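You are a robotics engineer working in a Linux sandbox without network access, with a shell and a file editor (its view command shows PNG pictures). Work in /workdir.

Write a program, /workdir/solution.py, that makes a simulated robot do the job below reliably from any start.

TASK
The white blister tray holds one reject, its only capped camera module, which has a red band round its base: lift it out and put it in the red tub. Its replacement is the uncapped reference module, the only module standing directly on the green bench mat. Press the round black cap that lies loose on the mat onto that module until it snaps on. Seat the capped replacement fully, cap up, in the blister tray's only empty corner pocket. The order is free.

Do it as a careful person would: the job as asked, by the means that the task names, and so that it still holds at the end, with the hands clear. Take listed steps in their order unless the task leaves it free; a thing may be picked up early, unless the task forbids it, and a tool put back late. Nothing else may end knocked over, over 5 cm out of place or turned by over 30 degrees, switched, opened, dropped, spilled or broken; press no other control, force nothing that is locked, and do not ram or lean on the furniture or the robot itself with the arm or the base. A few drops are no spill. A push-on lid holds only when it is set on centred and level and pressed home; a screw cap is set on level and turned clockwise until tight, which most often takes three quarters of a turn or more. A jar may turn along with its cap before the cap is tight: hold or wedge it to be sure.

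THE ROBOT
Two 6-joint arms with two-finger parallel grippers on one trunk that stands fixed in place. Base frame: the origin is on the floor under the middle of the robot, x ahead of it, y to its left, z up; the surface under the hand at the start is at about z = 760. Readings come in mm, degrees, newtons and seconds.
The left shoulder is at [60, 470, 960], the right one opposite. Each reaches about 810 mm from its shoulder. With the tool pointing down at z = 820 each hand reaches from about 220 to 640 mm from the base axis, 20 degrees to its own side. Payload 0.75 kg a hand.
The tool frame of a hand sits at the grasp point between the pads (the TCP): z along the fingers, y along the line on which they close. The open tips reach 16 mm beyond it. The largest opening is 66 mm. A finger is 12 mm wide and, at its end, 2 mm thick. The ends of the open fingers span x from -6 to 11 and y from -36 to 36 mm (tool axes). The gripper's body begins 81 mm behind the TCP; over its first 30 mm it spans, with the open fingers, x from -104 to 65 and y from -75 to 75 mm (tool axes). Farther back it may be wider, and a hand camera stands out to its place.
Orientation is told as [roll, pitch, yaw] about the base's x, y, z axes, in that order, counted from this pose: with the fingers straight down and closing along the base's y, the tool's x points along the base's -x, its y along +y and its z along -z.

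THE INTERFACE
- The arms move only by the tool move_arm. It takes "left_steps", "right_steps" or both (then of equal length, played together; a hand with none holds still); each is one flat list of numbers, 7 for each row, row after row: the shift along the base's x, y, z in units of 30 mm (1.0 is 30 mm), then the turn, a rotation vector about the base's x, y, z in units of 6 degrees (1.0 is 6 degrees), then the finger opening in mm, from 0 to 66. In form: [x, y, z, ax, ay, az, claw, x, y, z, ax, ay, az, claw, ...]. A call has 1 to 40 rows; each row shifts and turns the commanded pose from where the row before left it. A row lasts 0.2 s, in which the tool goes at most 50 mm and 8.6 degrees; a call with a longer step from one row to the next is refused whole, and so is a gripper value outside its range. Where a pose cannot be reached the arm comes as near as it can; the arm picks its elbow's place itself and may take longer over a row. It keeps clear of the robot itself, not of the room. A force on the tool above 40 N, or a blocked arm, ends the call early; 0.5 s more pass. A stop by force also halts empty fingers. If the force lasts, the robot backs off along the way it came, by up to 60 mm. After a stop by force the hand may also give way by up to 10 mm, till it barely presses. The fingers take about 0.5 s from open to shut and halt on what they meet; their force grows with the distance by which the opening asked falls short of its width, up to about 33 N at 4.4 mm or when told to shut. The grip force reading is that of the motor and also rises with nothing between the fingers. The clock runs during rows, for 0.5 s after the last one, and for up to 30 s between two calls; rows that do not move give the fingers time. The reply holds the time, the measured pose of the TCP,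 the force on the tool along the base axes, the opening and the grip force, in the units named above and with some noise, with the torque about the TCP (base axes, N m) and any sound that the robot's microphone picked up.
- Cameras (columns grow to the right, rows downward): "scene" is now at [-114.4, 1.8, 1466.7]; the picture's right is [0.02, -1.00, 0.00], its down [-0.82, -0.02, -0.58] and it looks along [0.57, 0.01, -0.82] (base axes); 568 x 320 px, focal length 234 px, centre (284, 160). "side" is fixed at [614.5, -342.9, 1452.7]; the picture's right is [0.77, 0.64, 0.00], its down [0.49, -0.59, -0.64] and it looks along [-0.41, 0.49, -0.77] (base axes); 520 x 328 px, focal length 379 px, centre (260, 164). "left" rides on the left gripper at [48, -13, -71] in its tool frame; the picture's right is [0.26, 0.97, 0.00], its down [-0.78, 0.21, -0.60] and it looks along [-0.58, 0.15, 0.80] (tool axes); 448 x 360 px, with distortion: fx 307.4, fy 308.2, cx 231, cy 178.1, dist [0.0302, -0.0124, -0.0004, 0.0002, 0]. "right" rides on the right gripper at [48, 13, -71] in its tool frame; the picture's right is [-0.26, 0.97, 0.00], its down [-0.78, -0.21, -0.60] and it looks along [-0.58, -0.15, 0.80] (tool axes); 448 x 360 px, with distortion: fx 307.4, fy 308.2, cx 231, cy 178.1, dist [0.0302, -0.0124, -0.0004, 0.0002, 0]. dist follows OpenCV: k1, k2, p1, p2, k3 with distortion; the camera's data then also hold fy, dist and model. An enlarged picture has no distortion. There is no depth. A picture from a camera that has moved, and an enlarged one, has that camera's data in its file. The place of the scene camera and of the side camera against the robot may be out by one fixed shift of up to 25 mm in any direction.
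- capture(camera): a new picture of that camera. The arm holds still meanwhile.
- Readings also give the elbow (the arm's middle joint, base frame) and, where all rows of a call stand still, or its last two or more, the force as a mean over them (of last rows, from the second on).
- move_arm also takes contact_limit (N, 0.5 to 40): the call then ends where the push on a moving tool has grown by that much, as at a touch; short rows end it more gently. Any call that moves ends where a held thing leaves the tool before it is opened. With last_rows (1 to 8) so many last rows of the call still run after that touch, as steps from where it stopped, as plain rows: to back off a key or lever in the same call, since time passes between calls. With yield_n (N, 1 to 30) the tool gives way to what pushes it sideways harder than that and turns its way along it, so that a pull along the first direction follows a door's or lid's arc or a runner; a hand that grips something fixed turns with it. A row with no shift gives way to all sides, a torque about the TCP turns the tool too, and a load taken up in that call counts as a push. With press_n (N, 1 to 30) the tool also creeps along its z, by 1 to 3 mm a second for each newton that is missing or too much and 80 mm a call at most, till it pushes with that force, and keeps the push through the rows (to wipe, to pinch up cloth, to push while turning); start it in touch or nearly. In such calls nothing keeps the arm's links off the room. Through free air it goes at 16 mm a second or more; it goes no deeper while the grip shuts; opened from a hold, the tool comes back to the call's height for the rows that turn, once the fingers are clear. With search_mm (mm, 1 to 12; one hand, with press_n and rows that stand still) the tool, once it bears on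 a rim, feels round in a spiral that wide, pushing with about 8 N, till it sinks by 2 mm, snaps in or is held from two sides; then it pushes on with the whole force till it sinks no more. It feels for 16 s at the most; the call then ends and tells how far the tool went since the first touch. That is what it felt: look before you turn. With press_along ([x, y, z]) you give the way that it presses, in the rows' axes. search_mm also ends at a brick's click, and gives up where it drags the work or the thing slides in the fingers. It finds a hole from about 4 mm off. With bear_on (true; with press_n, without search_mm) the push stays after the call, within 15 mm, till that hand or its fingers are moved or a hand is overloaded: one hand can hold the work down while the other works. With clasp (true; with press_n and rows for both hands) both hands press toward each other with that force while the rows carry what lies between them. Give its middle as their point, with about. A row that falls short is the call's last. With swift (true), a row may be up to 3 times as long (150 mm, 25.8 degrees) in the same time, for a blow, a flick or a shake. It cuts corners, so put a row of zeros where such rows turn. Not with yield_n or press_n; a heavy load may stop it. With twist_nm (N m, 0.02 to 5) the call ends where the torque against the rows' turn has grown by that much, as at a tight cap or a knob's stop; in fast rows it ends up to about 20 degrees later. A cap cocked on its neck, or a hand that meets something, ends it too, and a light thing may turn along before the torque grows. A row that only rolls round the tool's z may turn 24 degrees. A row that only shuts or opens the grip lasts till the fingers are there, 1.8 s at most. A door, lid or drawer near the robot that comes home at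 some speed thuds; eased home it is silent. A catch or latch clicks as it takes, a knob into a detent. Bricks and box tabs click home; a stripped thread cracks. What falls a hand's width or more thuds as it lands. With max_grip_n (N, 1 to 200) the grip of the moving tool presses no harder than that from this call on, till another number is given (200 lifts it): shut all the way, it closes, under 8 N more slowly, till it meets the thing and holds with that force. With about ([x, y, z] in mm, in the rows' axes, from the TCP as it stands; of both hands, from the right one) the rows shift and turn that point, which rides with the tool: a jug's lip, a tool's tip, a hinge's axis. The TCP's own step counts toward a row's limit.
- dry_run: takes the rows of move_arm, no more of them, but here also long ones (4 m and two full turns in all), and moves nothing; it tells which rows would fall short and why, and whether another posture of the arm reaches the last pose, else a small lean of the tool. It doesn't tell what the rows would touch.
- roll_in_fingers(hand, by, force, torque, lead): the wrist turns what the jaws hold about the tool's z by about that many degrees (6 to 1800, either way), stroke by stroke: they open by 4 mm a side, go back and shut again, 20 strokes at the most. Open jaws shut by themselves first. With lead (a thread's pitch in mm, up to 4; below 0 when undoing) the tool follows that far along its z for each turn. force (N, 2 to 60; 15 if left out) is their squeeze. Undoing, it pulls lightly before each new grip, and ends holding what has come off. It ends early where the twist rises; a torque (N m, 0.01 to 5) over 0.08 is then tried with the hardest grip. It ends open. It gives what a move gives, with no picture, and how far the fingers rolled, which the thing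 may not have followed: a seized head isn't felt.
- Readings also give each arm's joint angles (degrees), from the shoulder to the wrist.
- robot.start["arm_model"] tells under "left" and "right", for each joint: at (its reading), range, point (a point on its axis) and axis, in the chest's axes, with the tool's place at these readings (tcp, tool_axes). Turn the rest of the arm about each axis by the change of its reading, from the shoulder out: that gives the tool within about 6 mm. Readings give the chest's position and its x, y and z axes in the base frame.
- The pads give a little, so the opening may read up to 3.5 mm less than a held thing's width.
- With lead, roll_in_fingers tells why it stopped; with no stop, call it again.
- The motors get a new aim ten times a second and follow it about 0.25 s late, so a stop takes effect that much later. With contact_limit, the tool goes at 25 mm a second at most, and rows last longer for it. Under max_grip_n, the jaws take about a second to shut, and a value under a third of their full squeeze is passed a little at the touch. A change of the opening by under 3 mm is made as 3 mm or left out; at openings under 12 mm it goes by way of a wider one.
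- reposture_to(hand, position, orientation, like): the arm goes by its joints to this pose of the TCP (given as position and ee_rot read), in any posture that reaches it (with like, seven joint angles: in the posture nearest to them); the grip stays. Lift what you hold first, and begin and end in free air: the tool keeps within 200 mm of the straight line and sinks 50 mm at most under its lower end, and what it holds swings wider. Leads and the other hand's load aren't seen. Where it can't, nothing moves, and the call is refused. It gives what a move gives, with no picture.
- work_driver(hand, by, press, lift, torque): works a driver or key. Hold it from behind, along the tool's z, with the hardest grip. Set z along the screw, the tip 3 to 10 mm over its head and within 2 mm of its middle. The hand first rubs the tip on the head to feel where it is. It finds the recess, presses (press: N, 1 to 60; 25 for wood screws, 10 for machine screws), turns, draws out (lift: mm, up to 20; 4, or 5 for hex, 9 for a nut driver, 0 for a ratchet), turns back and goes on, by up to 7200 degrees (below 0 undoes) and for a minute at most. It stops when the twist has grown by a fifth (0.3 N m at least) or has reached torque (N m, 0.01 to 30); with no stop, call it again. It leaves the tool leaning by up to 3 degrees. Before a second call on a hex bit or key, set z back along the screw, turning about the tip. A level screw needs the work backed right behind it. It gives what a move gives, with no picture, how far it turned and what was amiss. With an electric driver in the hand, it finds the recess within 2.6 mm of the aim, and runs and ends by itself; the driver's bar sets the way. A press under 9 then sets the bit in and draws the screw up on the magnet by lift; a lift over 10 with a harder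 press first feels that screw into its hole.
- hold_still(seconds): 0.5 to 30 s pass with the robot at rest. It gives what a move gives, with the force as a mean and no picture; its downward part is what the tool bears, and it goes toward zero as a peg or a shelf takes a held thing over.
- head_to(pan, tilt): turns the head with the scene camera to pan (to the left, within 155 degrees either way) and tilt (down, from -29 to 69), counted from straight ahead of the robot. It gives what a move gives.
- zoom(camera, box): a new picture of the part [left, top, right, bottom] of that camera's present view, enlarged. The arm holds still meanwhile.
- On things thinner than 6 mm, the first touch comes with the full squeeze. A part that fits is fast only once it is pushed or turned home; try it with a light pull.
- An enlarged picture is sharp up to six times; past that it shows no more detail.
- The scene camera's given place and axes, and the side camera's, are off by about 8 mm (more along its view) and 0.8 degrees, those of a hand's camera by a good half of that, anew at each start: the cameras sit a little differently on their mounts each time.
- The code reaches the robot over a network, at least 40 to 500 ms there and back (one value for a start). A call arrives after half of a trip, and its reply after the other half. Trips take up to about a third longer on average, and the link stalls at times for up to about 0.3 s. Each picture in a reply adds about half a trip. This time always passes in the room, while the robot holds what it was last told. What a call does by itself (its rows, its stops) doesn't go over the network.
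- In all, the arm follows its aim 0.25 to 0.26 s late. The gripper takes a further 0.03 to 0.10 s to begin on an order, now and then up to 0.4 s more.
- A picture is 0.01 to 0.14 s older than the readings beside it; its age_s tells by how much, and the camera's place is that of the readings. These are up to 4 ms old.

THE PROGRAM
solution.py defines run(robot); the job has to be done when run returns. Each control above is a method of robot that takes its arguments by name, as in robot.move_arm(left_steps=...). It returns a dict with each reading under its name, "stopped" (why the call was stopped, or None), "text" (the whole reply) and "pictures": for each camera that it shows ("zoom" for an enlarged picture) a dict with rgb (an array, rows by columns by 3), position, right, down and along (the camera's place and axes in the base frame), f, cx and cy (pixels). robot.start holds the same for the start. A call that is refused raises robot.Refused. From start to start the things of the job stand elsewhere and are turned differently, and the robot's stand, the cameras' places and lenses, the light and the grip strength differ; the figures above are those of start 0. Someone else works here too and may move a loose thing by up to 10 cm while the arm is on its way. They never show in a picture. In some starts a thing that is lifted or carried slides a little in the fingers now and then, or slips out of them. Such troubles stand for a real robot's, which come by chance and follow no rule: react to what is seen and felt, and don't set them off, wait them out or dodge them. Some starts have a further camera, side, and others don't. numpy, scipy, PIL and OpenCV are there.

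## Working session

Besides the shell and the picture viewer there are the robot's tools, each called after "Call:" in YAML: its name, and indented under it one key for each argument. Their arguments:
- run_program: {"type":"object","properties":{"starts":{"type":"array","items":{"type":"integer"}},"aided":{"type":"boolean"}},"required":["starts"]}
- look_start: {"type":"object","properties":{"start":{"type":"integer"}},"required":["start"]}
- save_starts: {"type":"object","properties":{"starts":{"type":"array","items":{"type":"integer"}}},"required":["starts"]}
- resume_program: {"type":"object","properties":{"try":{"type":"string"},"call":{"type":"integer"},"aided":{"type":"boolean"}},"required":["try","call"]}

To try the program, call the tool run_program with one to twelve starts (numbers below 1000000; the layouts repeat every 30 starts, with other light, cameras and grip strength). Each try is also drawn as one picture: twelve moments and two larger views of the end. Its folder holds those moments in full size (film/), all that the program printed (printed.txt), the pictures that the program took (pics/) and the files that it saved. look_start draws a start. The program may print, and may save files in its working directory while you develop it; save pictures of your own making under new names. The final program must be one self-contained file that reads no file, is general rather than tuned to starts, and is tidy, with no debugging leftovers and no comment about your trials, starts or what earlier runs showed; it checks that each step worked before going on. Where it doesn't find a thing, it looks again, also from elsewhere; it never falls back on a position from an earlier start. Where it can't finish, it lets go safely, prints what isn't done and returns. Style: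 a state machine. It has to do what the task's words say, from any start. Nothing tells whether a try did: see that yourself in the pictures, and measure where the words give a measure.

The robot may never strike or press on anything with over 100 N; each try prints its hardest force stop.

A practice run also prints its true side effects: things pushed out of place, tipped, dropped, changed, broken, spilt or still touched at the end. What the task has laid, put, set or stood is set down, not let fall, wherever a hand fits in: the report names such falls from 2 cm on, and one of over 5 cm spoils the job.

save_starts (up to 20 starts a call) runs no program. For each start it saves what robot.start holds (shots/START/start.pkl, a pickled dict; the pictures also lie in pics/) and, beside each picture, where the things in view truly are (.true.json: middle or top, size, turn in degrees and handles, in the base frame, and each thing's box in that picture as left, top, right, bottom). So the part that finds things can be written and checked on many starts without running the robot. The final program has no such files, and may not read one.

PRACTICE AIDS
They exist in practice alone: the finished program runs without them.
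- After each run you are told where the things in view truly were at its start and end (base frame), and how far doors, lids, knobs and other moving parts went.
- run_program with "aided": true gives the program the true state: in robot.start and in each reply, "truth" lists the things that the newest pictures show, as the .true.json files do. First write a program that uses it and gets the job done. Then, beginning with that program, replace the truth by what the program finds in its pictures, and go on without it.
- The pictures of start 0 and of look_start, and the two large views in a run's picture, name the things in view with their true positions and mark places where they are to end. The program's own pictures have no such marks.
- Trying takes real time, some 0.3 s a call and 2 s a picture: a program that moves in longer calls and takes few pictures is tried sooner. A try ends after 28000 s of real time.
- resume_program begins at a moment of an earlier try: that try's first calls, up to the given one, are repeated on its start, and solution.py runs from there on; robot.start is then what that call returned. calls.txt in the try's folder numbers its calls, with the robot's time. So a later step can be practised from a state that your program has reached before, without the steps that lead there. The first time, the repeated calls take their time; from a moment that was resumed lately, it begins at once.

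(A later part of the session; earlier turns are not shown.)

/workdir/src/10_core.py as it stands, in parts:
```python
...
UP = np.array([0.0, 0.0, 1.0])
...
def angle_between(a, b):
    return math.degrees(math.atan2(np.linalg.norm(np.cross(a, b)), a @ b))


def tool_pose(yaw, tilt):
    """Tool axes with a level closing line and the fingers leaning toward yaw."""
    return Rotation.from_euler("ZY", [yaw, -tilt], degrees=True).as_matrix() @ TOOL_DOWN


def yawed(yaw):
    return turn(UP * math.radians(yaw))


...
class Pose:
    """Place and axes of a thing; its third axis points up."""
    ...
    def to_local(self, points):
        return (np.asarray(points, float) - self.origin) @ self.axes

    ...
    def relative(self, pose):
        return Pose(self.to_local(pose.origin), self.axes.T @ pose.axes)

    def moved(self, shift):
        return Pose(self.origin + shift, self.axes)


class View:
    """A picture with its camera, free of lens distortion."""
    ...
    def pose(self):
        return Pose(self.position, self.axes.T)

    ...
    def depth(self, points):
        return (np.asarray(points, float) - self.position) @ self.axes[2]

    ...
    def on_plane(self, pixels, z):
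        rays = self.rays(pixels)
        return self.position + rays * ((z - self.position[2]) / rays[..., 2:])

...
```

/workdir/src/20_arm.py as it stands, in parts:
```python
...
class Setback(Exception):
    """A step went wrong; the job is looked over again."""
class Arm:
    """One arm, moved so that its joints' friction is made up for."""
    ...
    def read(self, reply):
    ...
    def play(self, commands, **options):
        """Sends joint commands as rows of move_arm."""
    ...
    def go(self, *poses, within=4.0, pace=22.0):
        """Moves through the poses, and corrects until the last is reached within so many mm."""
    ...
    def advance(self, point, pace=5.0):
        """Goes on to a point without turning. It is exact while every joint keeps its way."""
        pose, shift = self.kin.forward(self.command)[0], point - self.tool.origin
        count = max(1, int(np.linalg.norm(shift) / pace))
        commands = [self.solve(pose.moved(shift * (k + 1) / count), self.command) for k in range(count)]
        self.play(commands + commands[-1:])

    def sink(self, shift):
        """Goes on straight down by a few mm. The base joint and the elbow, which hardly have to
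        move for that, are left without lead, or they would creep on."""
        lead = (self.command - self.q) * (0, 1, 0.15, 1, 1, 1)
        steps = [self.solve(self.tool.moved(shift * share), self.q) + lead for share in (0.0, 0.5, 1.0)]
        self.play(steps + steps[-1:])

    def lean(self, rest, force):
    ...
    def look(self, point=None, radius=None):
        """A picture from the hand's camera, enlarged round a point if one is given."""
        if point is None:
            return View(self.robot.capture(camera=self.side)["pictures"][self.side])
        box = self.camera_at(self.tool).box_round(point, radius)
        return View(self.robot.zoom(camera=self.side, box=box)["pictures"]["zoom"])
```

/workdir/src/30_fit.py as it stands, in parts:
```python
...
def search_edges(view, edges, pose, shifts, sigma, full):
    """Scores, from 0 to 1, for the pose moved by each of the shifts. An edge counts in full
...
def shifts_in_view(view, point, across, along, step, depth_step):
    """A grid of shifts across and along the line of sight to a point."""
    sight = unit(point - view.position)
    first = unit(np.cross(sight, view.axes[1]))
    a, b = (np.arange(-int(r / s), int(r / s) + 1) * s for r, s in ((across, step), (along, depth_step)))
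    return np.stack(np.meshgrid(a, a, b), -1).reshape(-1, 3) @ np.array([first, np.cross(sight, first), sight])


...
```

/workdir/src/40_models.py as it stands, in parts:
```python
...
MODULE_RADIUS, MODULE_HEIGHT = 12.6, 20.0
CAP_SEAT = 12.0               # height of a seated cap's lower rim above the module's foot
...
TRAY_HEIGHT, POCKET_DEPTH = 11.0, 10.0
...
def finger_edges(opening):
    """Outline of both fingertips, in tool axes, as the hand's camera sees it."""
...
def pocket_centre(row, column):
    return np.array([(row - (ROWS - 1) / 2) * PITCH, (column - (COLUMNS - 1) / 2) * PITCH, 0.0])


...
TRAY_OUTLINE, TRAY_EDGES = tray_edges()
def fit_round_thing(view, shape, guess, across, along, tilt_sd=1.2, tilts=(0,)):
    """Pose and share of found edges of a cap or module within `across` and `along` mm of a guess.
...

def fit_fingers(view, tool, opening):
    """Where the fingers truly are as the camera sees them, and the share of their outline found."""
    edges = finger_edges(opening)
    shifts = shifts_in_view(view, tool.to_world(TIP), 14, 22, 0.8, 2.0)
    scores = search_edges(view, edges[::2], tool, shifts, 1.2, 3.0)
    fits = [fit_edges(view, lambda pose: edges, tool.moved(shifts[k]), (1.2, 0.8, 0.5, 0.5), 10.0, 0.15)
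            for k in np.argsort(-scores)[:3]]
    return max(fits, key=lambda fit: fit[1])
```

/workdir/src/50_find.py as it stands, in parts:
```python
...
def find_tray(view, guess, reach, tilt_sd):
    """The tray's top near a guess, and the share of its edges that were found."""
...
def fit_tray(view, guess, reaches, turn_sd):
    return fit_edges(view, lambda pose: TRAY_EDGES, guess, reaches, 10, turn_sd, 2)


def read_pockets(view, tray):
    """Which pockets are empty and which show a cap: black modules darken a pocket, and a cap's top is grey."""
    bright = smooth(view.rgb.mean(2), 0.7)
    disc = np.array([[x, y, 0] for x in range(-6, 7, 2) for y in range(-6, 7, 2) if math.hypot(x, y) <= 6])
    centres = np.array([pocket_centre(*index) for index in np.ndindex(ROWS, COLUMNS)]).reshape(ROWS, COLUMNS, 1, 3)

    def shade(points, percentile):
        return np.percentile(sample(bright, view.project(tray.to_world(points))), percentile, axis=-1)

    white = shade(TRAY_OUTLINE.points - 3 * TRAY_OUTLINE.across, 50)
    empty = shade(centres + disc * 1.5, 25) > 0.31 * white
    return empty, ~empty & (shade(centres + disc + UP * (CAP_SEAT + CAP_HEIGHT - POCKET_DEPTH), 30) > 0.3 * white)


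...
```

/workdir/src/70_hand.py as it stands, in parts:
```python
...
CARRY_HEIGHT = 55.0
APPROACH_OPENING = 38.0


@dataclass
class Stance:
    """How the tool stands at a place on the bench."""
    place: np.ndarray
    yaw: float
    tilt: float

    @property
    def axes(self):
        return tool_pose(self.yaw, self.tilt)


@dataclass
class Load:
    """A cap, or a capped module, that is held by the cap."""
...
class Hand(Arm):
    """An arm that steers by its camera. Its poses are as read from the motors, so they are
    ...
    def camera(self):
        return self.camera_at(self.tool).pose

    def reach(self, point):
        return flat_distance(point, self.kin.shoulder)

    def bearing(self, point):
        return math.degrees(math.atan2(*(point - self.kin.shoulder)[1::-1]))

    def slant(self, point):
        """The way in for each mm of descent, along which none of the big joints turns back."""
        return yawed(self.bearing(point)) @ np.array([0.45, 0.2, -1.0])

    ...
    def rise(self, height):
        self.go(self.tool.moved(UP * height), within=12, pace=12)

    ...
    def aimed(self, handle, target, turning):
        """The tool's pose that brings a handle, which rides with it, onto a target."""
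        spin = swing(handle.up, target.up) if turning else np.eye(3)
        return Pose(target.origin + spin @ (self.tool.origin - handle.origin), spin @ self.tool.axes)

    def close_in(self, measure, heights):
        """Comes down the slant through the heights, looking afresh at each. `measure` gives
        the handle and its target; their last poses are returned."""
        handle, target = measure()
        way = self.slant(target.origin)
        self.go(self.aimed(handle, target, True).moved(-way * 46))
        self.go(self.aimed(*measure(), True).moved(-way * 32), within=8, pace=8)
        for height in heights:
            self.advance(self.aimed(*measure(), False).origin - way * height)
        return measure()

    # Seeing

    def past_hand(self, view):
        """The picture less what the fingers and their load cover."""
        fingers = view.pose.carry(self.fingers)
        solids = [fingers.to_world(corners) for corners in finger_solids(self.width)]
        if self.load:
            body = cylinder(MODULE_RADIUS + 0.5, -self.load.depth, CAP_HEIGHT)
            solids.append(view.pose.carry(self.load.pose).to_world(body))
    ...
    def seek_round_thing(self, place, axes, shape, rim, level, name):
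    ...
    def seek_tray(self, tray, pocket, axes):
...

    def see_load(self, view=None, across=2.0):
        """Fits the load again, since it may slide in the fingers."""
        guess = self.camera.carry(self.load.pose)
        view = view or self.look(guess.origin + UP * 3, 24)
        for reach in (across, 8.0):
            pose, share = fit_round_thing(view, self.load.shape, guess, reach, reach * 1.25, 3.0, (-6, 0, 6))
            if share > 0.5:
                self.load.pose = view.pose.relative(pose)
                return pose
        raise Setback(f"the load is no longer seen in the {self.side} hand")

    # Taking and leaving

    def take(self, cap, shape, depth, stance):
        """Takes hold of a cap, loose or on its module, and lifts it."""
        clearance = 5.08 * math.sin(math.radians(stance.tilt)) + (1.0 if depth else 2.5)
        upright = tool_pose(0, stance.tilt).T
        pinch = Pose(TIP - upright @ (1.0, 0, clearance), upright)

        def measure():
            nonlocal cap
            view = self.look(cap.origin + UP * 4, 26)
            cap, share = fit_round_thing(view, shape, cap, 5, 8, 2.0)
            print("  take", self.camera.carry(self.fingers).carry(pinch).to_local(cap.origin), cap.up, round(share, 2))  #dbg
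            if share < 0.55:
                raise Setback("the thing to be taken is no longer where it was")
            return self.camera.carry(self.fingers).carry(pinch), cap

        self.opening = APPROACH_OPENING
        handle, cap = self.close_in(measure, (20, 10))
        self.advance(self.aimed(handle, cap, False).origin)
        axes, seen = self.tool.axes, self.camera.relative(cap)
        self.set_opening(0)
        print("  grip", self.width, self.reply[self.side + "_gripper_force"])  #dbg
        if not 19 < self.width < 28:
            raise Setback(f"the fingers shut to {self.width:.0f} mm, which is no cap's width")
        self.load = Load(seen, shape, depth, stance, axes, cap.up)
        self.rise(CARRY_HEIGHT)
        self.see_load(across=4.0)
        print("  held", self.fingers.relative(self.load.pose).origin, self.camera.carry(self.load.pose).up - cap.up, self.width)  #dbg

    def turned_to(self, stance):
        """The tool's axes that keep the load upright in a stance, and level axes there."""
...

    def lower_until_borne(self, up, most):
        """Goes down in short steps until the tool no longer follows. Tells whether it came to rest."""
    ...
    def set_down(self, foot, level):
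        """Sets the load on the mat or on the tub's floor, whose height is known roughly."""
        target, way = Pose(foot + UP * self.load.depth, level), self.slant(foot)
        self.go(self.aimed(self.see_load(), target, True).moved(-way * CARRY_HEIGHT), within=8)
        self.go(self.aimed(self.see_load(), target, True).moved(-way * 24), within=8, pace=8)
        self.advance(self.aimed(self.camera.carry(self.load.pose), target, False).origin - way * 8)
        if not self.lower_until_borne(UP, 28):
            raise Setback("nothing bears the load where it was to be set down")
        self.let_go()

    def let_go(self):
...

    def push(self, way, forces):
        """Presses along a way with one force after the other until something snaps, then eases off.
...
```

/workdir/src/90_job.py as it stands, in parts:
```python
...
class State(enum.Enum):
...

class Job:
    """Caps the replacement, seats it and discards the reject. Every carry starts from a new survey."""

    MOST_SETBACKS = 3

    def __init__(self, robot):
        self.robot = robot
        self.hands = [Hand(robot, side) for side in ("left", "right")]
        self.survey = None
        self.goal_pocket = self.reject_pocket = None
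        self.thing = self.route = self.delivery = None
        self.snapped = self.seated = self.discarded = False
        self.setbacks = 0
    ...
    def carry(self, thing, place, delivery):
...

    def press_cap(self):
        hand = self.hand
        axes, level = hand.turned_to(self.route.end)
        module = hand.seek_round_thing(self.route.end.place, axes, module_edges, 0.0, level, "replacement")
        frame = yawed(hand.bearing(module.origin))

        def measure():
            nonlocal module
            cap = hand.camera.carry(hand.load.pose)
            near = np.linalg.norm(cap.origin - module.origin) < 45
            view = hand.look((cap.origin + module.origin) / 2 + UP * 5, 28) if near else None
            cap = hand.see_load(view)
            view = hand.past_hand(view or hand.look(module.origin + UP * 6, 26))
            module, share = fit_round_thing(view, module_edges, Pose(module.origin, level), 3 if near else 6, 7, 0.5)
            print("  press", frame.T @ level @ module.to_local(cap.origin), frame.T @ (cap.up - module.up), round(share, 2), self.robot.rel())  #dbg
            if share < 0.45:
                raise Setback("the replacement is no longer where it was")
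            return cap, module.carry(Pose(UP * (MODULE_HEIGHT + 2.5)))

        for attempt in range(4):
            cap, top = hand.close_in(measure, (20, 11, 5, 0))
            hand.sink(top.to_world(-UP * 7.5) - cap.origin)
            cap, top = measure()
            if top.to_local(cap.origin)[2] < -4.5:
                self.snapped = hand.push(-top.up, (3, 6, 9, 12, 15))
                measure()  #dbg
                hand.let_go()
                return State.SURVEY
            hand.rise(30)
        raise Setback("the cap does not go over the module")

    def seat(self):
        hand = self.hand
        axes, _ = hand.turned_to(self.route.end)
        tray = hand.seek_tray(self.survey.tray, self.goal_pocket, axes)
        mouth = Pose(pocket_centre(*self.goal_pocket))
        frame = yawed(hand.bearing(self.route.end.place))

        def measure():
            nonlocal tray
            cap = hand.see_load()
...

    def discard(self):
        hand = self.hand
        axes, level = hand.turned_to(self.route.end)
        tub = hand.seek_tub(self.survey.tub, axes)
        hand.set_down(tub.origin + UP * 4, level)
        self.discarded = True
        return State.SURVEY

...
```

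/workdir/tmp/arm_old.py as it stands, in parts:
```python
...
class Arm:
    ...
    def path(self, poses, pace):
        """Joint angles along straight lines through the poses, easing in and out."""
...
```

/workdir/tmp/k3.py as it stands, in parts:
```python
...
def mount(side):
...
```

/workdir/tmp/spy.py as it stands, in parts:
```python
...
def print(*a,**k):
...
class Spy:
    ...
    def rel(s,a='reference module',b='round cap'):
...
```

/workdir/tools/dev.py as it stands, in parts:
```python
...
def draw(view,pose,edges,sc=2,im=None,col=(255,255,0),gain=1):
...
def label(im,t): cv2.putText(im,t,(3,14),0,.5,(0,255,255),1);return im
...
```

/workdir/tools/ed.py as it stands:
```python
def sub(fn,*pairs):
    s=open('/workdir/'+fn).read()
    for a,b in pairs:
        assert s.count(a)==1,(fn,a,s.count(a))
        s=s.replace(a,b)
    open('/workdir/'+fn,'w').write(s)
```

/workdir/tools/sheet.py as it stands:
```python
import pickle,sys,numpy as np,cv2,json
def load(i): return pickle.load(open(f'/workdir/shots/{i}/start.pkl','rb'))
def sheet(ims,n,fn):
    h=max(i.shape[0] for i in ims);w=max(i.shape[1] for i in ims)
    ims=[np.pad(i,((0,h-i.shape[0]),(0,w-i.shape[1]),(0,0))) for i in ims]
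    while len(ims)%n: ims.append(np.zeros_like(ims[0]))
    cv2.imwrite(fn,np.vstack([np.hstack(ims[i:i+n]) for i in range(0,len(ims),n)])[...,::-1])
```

View /workdir/tmp/a.png

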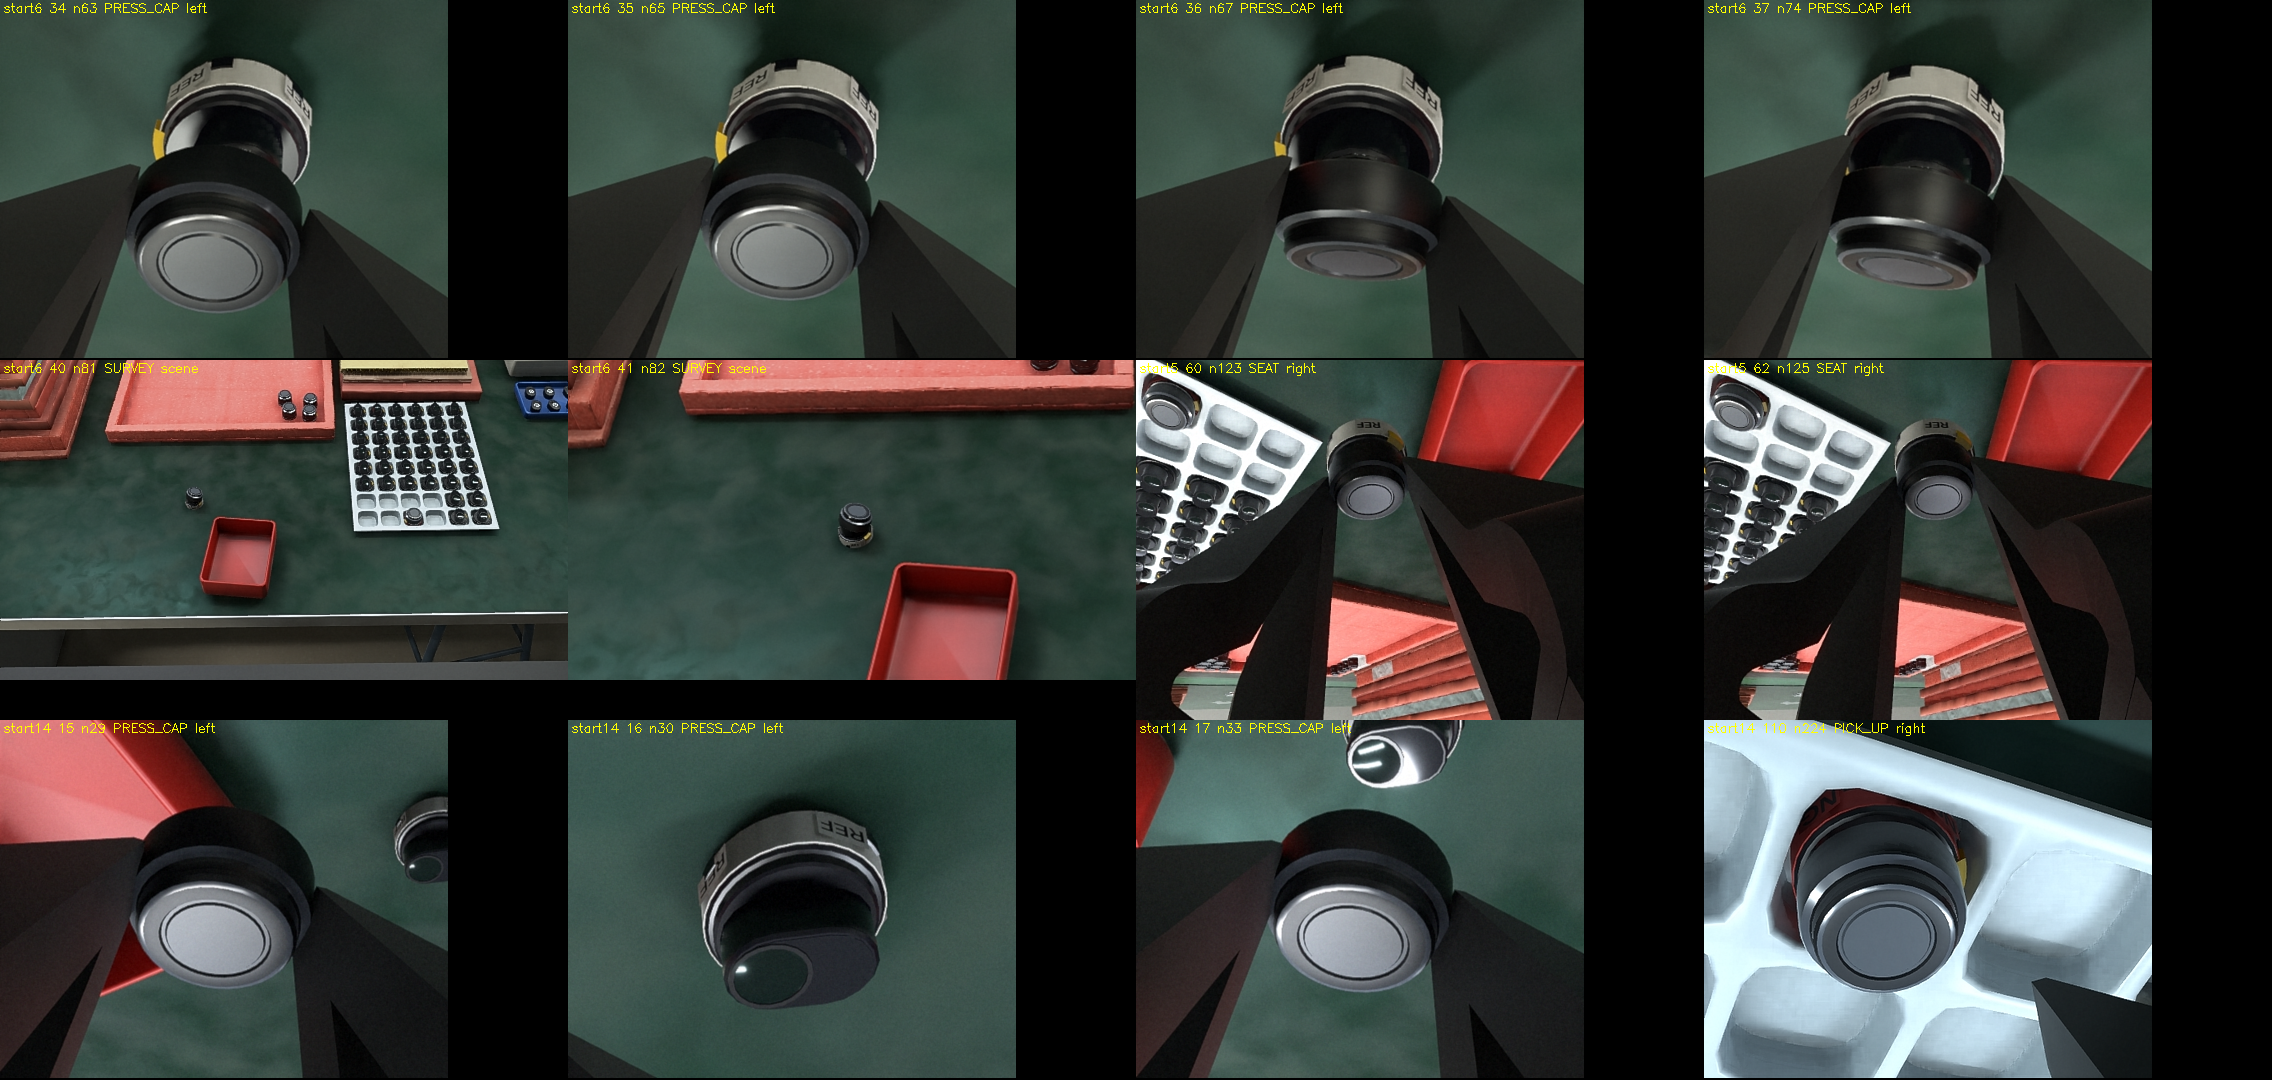

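```bash
cd /workdir && cat > tmp/k7.py <<'E'
exec(open('tools/dev.py').read())
import re
s=pickle.load(open('shots/0/start.pkl','rb'))
class R0: start=s
M=Arm(R0,'left').mount
ims=[]
for r in sys.argv[1:]:
    _,T,D=pickle.load(open(f'runs/{r}/data.pkl','rb'))
    log=open(f'runs/{r}/log.txt').read()
    off=np.array(re.search(r'left fingers \S+ \[(.*)\]',log)[1].split(),float);w=float(re.search(r'held .* (\S+)\n',log)[1])
    i=next(k for k,d in enumerate(D) if d['tag'].startswith('PRESS'))
    v=View(D[i-1]['pic']);F=v.pose.carry(M.carry(Pose(off)))
    ims.append(label(draw(v,F,finger_edges(w),1,gain=1.8),f'{r} {w}'))
sheet(ims,4,'tmp/a.png')
E
python3 tmp/k7.py 017_start{0,1,3,5,6,14} 016_start{5,8}
```

```text
(no output)
```

View /workdir/tmp/a.png

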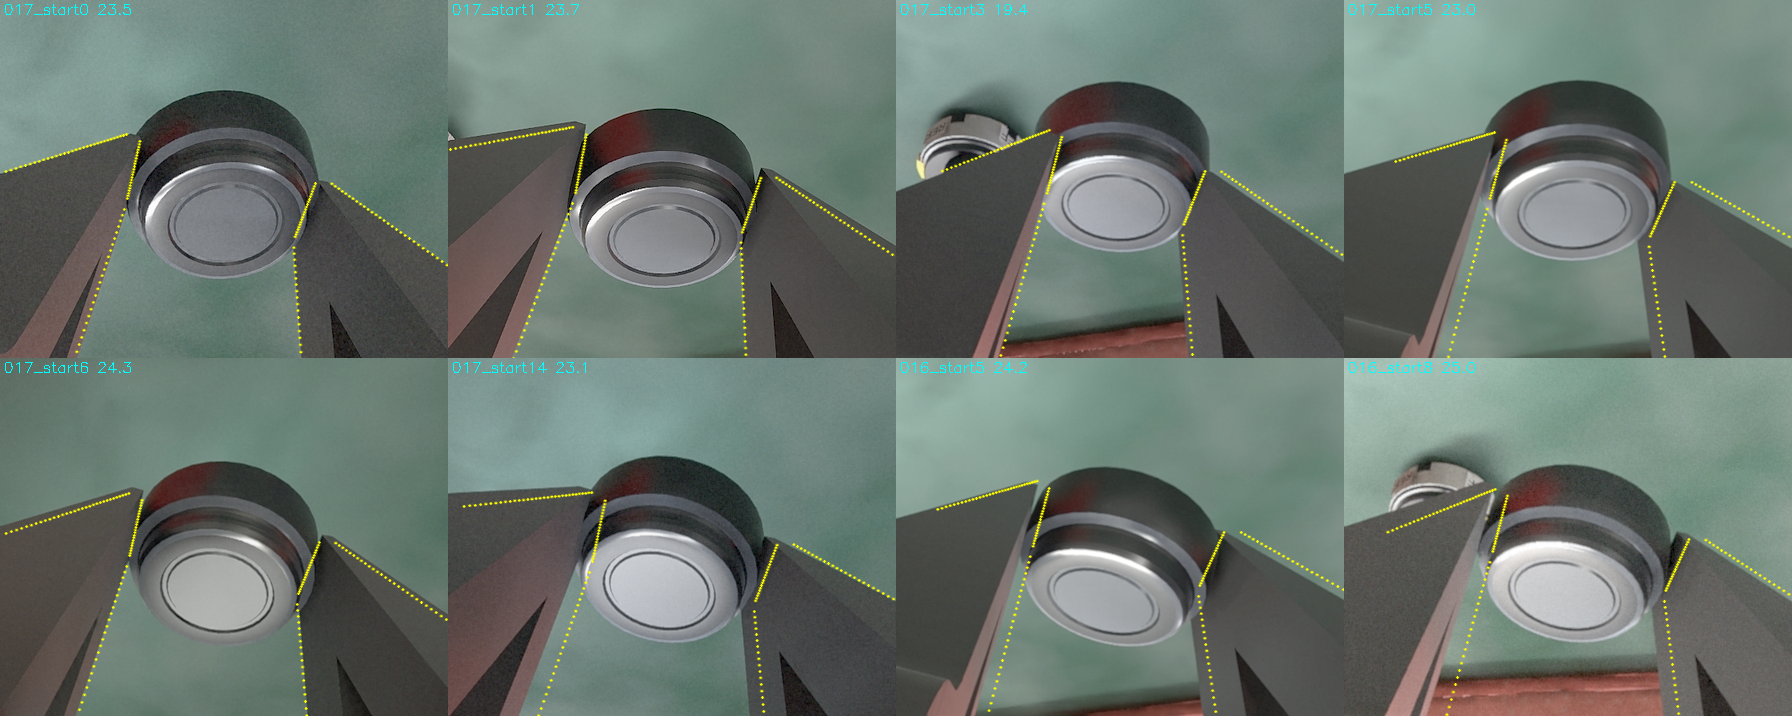

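```bash
cd /workdir && python3 - <<'E'
import sys;sys.path.insert(0,'tools')
from ed import sub
sub('src/20_arm.py',
("""for k in range(count)]
        self.play(commands + commands[-1:])
""","""for k in range(count)]
        self.play(commands + commands[-1:])
        F = yawed(self.bearing(point)).T; print("    adv", self.side, F @ shift, F @ (self.tool.origin - point), round(self.reach(point)))  #dbg
"""),
("""        self.play(steps + steps[-1:])
""","""        point = self.tool.origin + shift  #dbg
        self.play(steps + steps[-1:])
        F = yawed(self.bearing(point)).T; print("    snk", self.side, F @ shift, F @ (self.tool.origin - point), round(self.reach(point)))  #dbg
"""))
sub('src/40_models.py',
('''def fit_fingers(''','''def track(view, shape, guess, tilt_sd, tilts=(0,), least=0.5):
    """Pose of a cap or module that is expected at the guess, or None. It searches ever more widely."""
    best = guess, 0.0
    for across in (3, 8, 16):
        fit = fit_round_thing(view, shape, guess, across, min(1.3 * across, 11), tilt_sd, tilts if across < 10 else (0,))
        best = max(best, fit, key=lambda fit: fit[1])
        if best[1] > least + 0.15:
            break
    track.share = (across, round(best[1], 2))  #dbg
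    return best[0] if best[1] > least else None


def fit_fingers('''))
sub('src/50_find.py',
('''def read_pockets(''','''def track_tray(view, guess):
    """Pose of the tray that is expected at the guess, or None."""
    tray, share = fit_tray(view, guess, (6, 4, 3, 2, 1.5, 1), 0.5)
    if share < 0.7:
        shifts = shifts_in_view(view, view.on_plane((view.cx, 90), guess.origin[2]), 13, 8, 1.3, 4)
        scores = search_edges(view, TRAY_EDGES[::3], guess, shifts, 2.0, 4.0)
        second = fit_tray(view, guess.moved(shifts[scores.argmax()]), (4, 3, 2, 1.5, 1), 0.5)
        tray, share = max((tray, share), second, key=lambda fit: fit[1])
    track.share = round(share, 2)  #dbg
    return tray if share > 0.55 else None


def read_pockets('''))
s=open('src/70_hand.py').read()
a=s.index('    def close_in(');b=s.index('    # Seeing')
s=s[:a]+'''    def close_in(self, handle, target, measure, heights):
        """Brings a handle down the slant toward a target, through the heights. `measure` looks
        afresh and gives both their poses; the last ones are returned."""
        way = self.slant(target.origin)
        self.go(self.aimed(handle, target, True).moved(-way * 46))
        self.go(self.aimed(*measure(), True).moved(-way * 32), within=8, pace=8)
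        for height in heights:
            self.advance(self.aimed(*measure(), False).origin - way * height)
        return measure()

    def enter(self, handle, target, measure):
        """Leads a handle a little way into the mouth at the target, so gently that a miss does no harm.
        Returns both their poses, or None if the hand is not lined up for it."""
        handle, target = self.close_in(handle, target, measure, (20, 11, 4.5))
        gap = target.origin - handle.origin
        height = -gap @ target.up
        outward, sideways, _ = yawed(self.bearing(target.origin)).T @ (gap + height * target.up) / max(height, 1.0)
        if not (0.1 < outward < 0.9 and -0.05 < sideways < 0.6):
            return None
        self.advance(self.tool.origin + gap * (1 + ENTRY_DEPTH / height))
        return measure()

'''+s[b:]
a=s.index('    def see_load(');b=s.index('    # Taking and')
s=s[:a]+'''    def see_load(self, view=None):
        """Fits the load again, since it may slide in the fingers."""
        view = view or self.look(self.held.origin + UP * 2, 24)
        pose = track(view, self.load.shape, view.pose.carry(self.load.pose), 3.0, (-7, 0, 7))
        if pose is None:
            raise Setback(f"the load is no longer seen in the {self.side} hand")
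        self.load.pose = view.pose.relative(pose)
        return pose

'''+s[b:]
open('src/70_hand.py','w').write(s)
sub('src/70_hand.py',
("APPROACH_OPENING = 38.0\n","APPROACH_OPENING = 38.0\nENTRY_DEPTH = 2.7\n"),
('''    def reach(self''','''    @property
    def held(self):
        return self.camera.carry(self.load.pose)

    def reach(self'''),
("""            view = self.look(cap.origin + UP * 4, 26)
            cap, share = fit_round_thing(view, shape, cap, 5, 8, 2.0)
            print("  take", self.camera.carry(self.fingers).carry(pinch).to_local(cap.origin), cap.up, round(share, 2))  #dbg
            if share < 0.55:
                raise Setback("the thing to be taken is no longer where it was")
""","""            cap = track(self.look(cap.origin + UP * 4, 28), shape, cap, 2.0)
            if cap is None:
                raise Setback("the thing to be taken is no longer where it was")
            print("  take", self.camera.carry(self.fingers).carry(pinch).to_local(cap.origin), cap.up, track.share)  #dbg
"""),
("handle, cap = self.close_in(measure, (20, 10))","handle, cap = self.close_in(self.camera.carry(self.fingers).carry(pinch), cap, measure, (20, 10))"),
("(1.0 if depth else 2.5)","(1.0 if depth else 2.0)"),
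("if not 19 < self.width < 28","if not 18 < self.width < 28"),
("self.see_load(across=4.0)","self.see_load()"),
("self.go(self.aimed(self.see_load(), target, True).moved(-way * CARRY_HEIGHT), within=8)","self.go(self.aimed(self.held, target, True).moved(-way * CARRY_HEIGHT), within=8)"),
("self.aimed(self.camera.carry(self.load.pose), target, False)","self.aimed(self.held, target, False)"),
("self.camera.carry(self.load.pose).up - cap.up","self.held.up - cap.up"),
)
s=open('src/90_job.py').read()
a=s.index('    def press_cap(');b=s.index('    def discard(')
s=s[:a]+'''    def press_cap(self):
        hand = self.hand
        axes, level = hand.turned_to(self.route.end)
        module = hand.seek_round_thing(self.route.end.place, axes, module_edges, 0.0, level, "replacement")
        top = Pose(UP * MODULE_HEIGHT)
        frame = yawed(hand.bearing(module.origin))  #dbg

        def measure():
            nonlocal module
            apart = np.linalg.norm(hand.held.origin - module.origin)
            view = hand.look((hand.held.origin + module.origin) / 2 + UP * 5, 22 + 0.28 * apart)
            cap = hand.see_load(view)
            module = track(hand.past_hand(view), module_edges, Pose(module.origin, level), 0.5)
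            if module is None:
                raise Setback("the replacement is no longer where it was")
            print("  press", frame.T @ level @ module.to_local(cap.origin), frame.T @ (cap.up - module.up), track.share, self.robot.rel())  #dbg
            return cap, module.carry(top)

        for _ in range(self.ATTEMPTS):
            poses = hand.enter(hand.held, Pose(module.origin, level).carry(top), measure)
            if poses and is_within(*poses, 1.5):
                cap, mouth = poses
                hand.sink(-mouth.up * (mouth.to_local(cap.origin)[2] + 5.5))
                if is_within(*measure(), 3.0):
                    self.snapped = hand.push(-mouth.up, (3, 6, 9, 12, 15))
                    hand.let_go()
                    return State.SURVEY
            hand.rise(25)
            measure()
        raise Setback("the cap does not go over the module")

    def seat(self):
        hand = self.hand
        axes, _ = hand.turned_to(self.route.end)
        tray = hand.seek_tray(self.survey.tray, self.goal_pocket, axes)
        pocket, foot = Pose(pocket_centre(*self.goal_pocket)), Pose(-UP * CAP_SEAT)
        frame = yawed(hand.bearing(self.route.end.place))  #dbg

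        def measure():
            nonlocal tray
            cap = hand.see_load()
            tray = track_tray(hand.past_hand(hand.look()), tray)
            if tray is None:
                raise Setback("the tray is no longer where it was")
            print("  seat", frame.T @ tray.axes @ tray.carry(pocket).to_local(cap.carry(foot).origin), frame.T @ (cap.up - tray.up), track.share, self.robot.rel("fourth end pocket", "reference module"))  #dbg
            return cap.carry(foot), tray.carry(pocket)

        for _ in range(self.ATTEMPTS):
            poses = hand.enter(hand.held.carry(foot), tray.carry(pocket), measure)
            if poses and is_within(*poses, 1.5):
                hand.lower_until_borne(tray.up, POCKET_DEPTH + 2)
                if is_within(*measure(), POCKET_DEPTH - 2.5):
                    hand.push(-tray.up, (3,))
                    hand.let_go()
                    self.seated = True
                    return State.SURVEY
            hand.rise(30)
            measure()
        raise Setback("the replacement does not go into the pocket")

'''+s[b:]
s=s.replace("    MOST_SETBACKS = 3\n","    MOST_SETBACKS = 2\n    ATTEMPTS = 5\n")
s=s.replace('''class Job:''','''def is_within(part, mouth, depth):
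    """Whether a part has gone level into a mouth by that depth."""
    x, y, z = mouth.to_local(part.origin)
    return z < -depth and math.hypot(x, y) < 3.5 and angle_between(part.up, mouth.up) < 9


class Job:''')
open('src/90_job.py','w').write(s)
E
cat > tmp/k8.py <<'E'
exec(open('tools/dev.py').read())
import re,time
_,T,D=pickle.load(open(f'runs/017_start5/data.pkl','rb'))
s=pickle.load(open('shots/0/start.pkl','rb'))
class R0: start=s
H=Hand(R0,'right');H.fingers=H.mount.carry(Pose([3.7,2.24,1.81]));H.width=23.4
H.load=Load(H.fingers.carry(Pose([4,0,19],tool_pose(0,20).T)),None,12,None,None,None)
W=[d for d in D if d['tag'].startswith('SEAT') and d['pic'].get('dist') is not None]
tray,sh=find_tray(H.past_hand(View(W[0]['pic'])),Pose([545,-180,765]),60,3);print(tray.origin,sh)
for d in W[1:3]:
    t0=time.time();t2=track_tray(H.past_hand(View(d['pic'])),tray);print(t2 and t2.origin-tray.origin,track.share,time.time()-t0)
E
python3 tmp/k8.py; python3 tools/build.py tmp/spy.py
```

```text
[ 541.58 -185.76  762.21] 0.8776595744680851
[ 0.02 -0.05  0.09] 0.87 0.024733543395996094
[1.38 6.59 1.61] 0.86 0.09096813201904297
```

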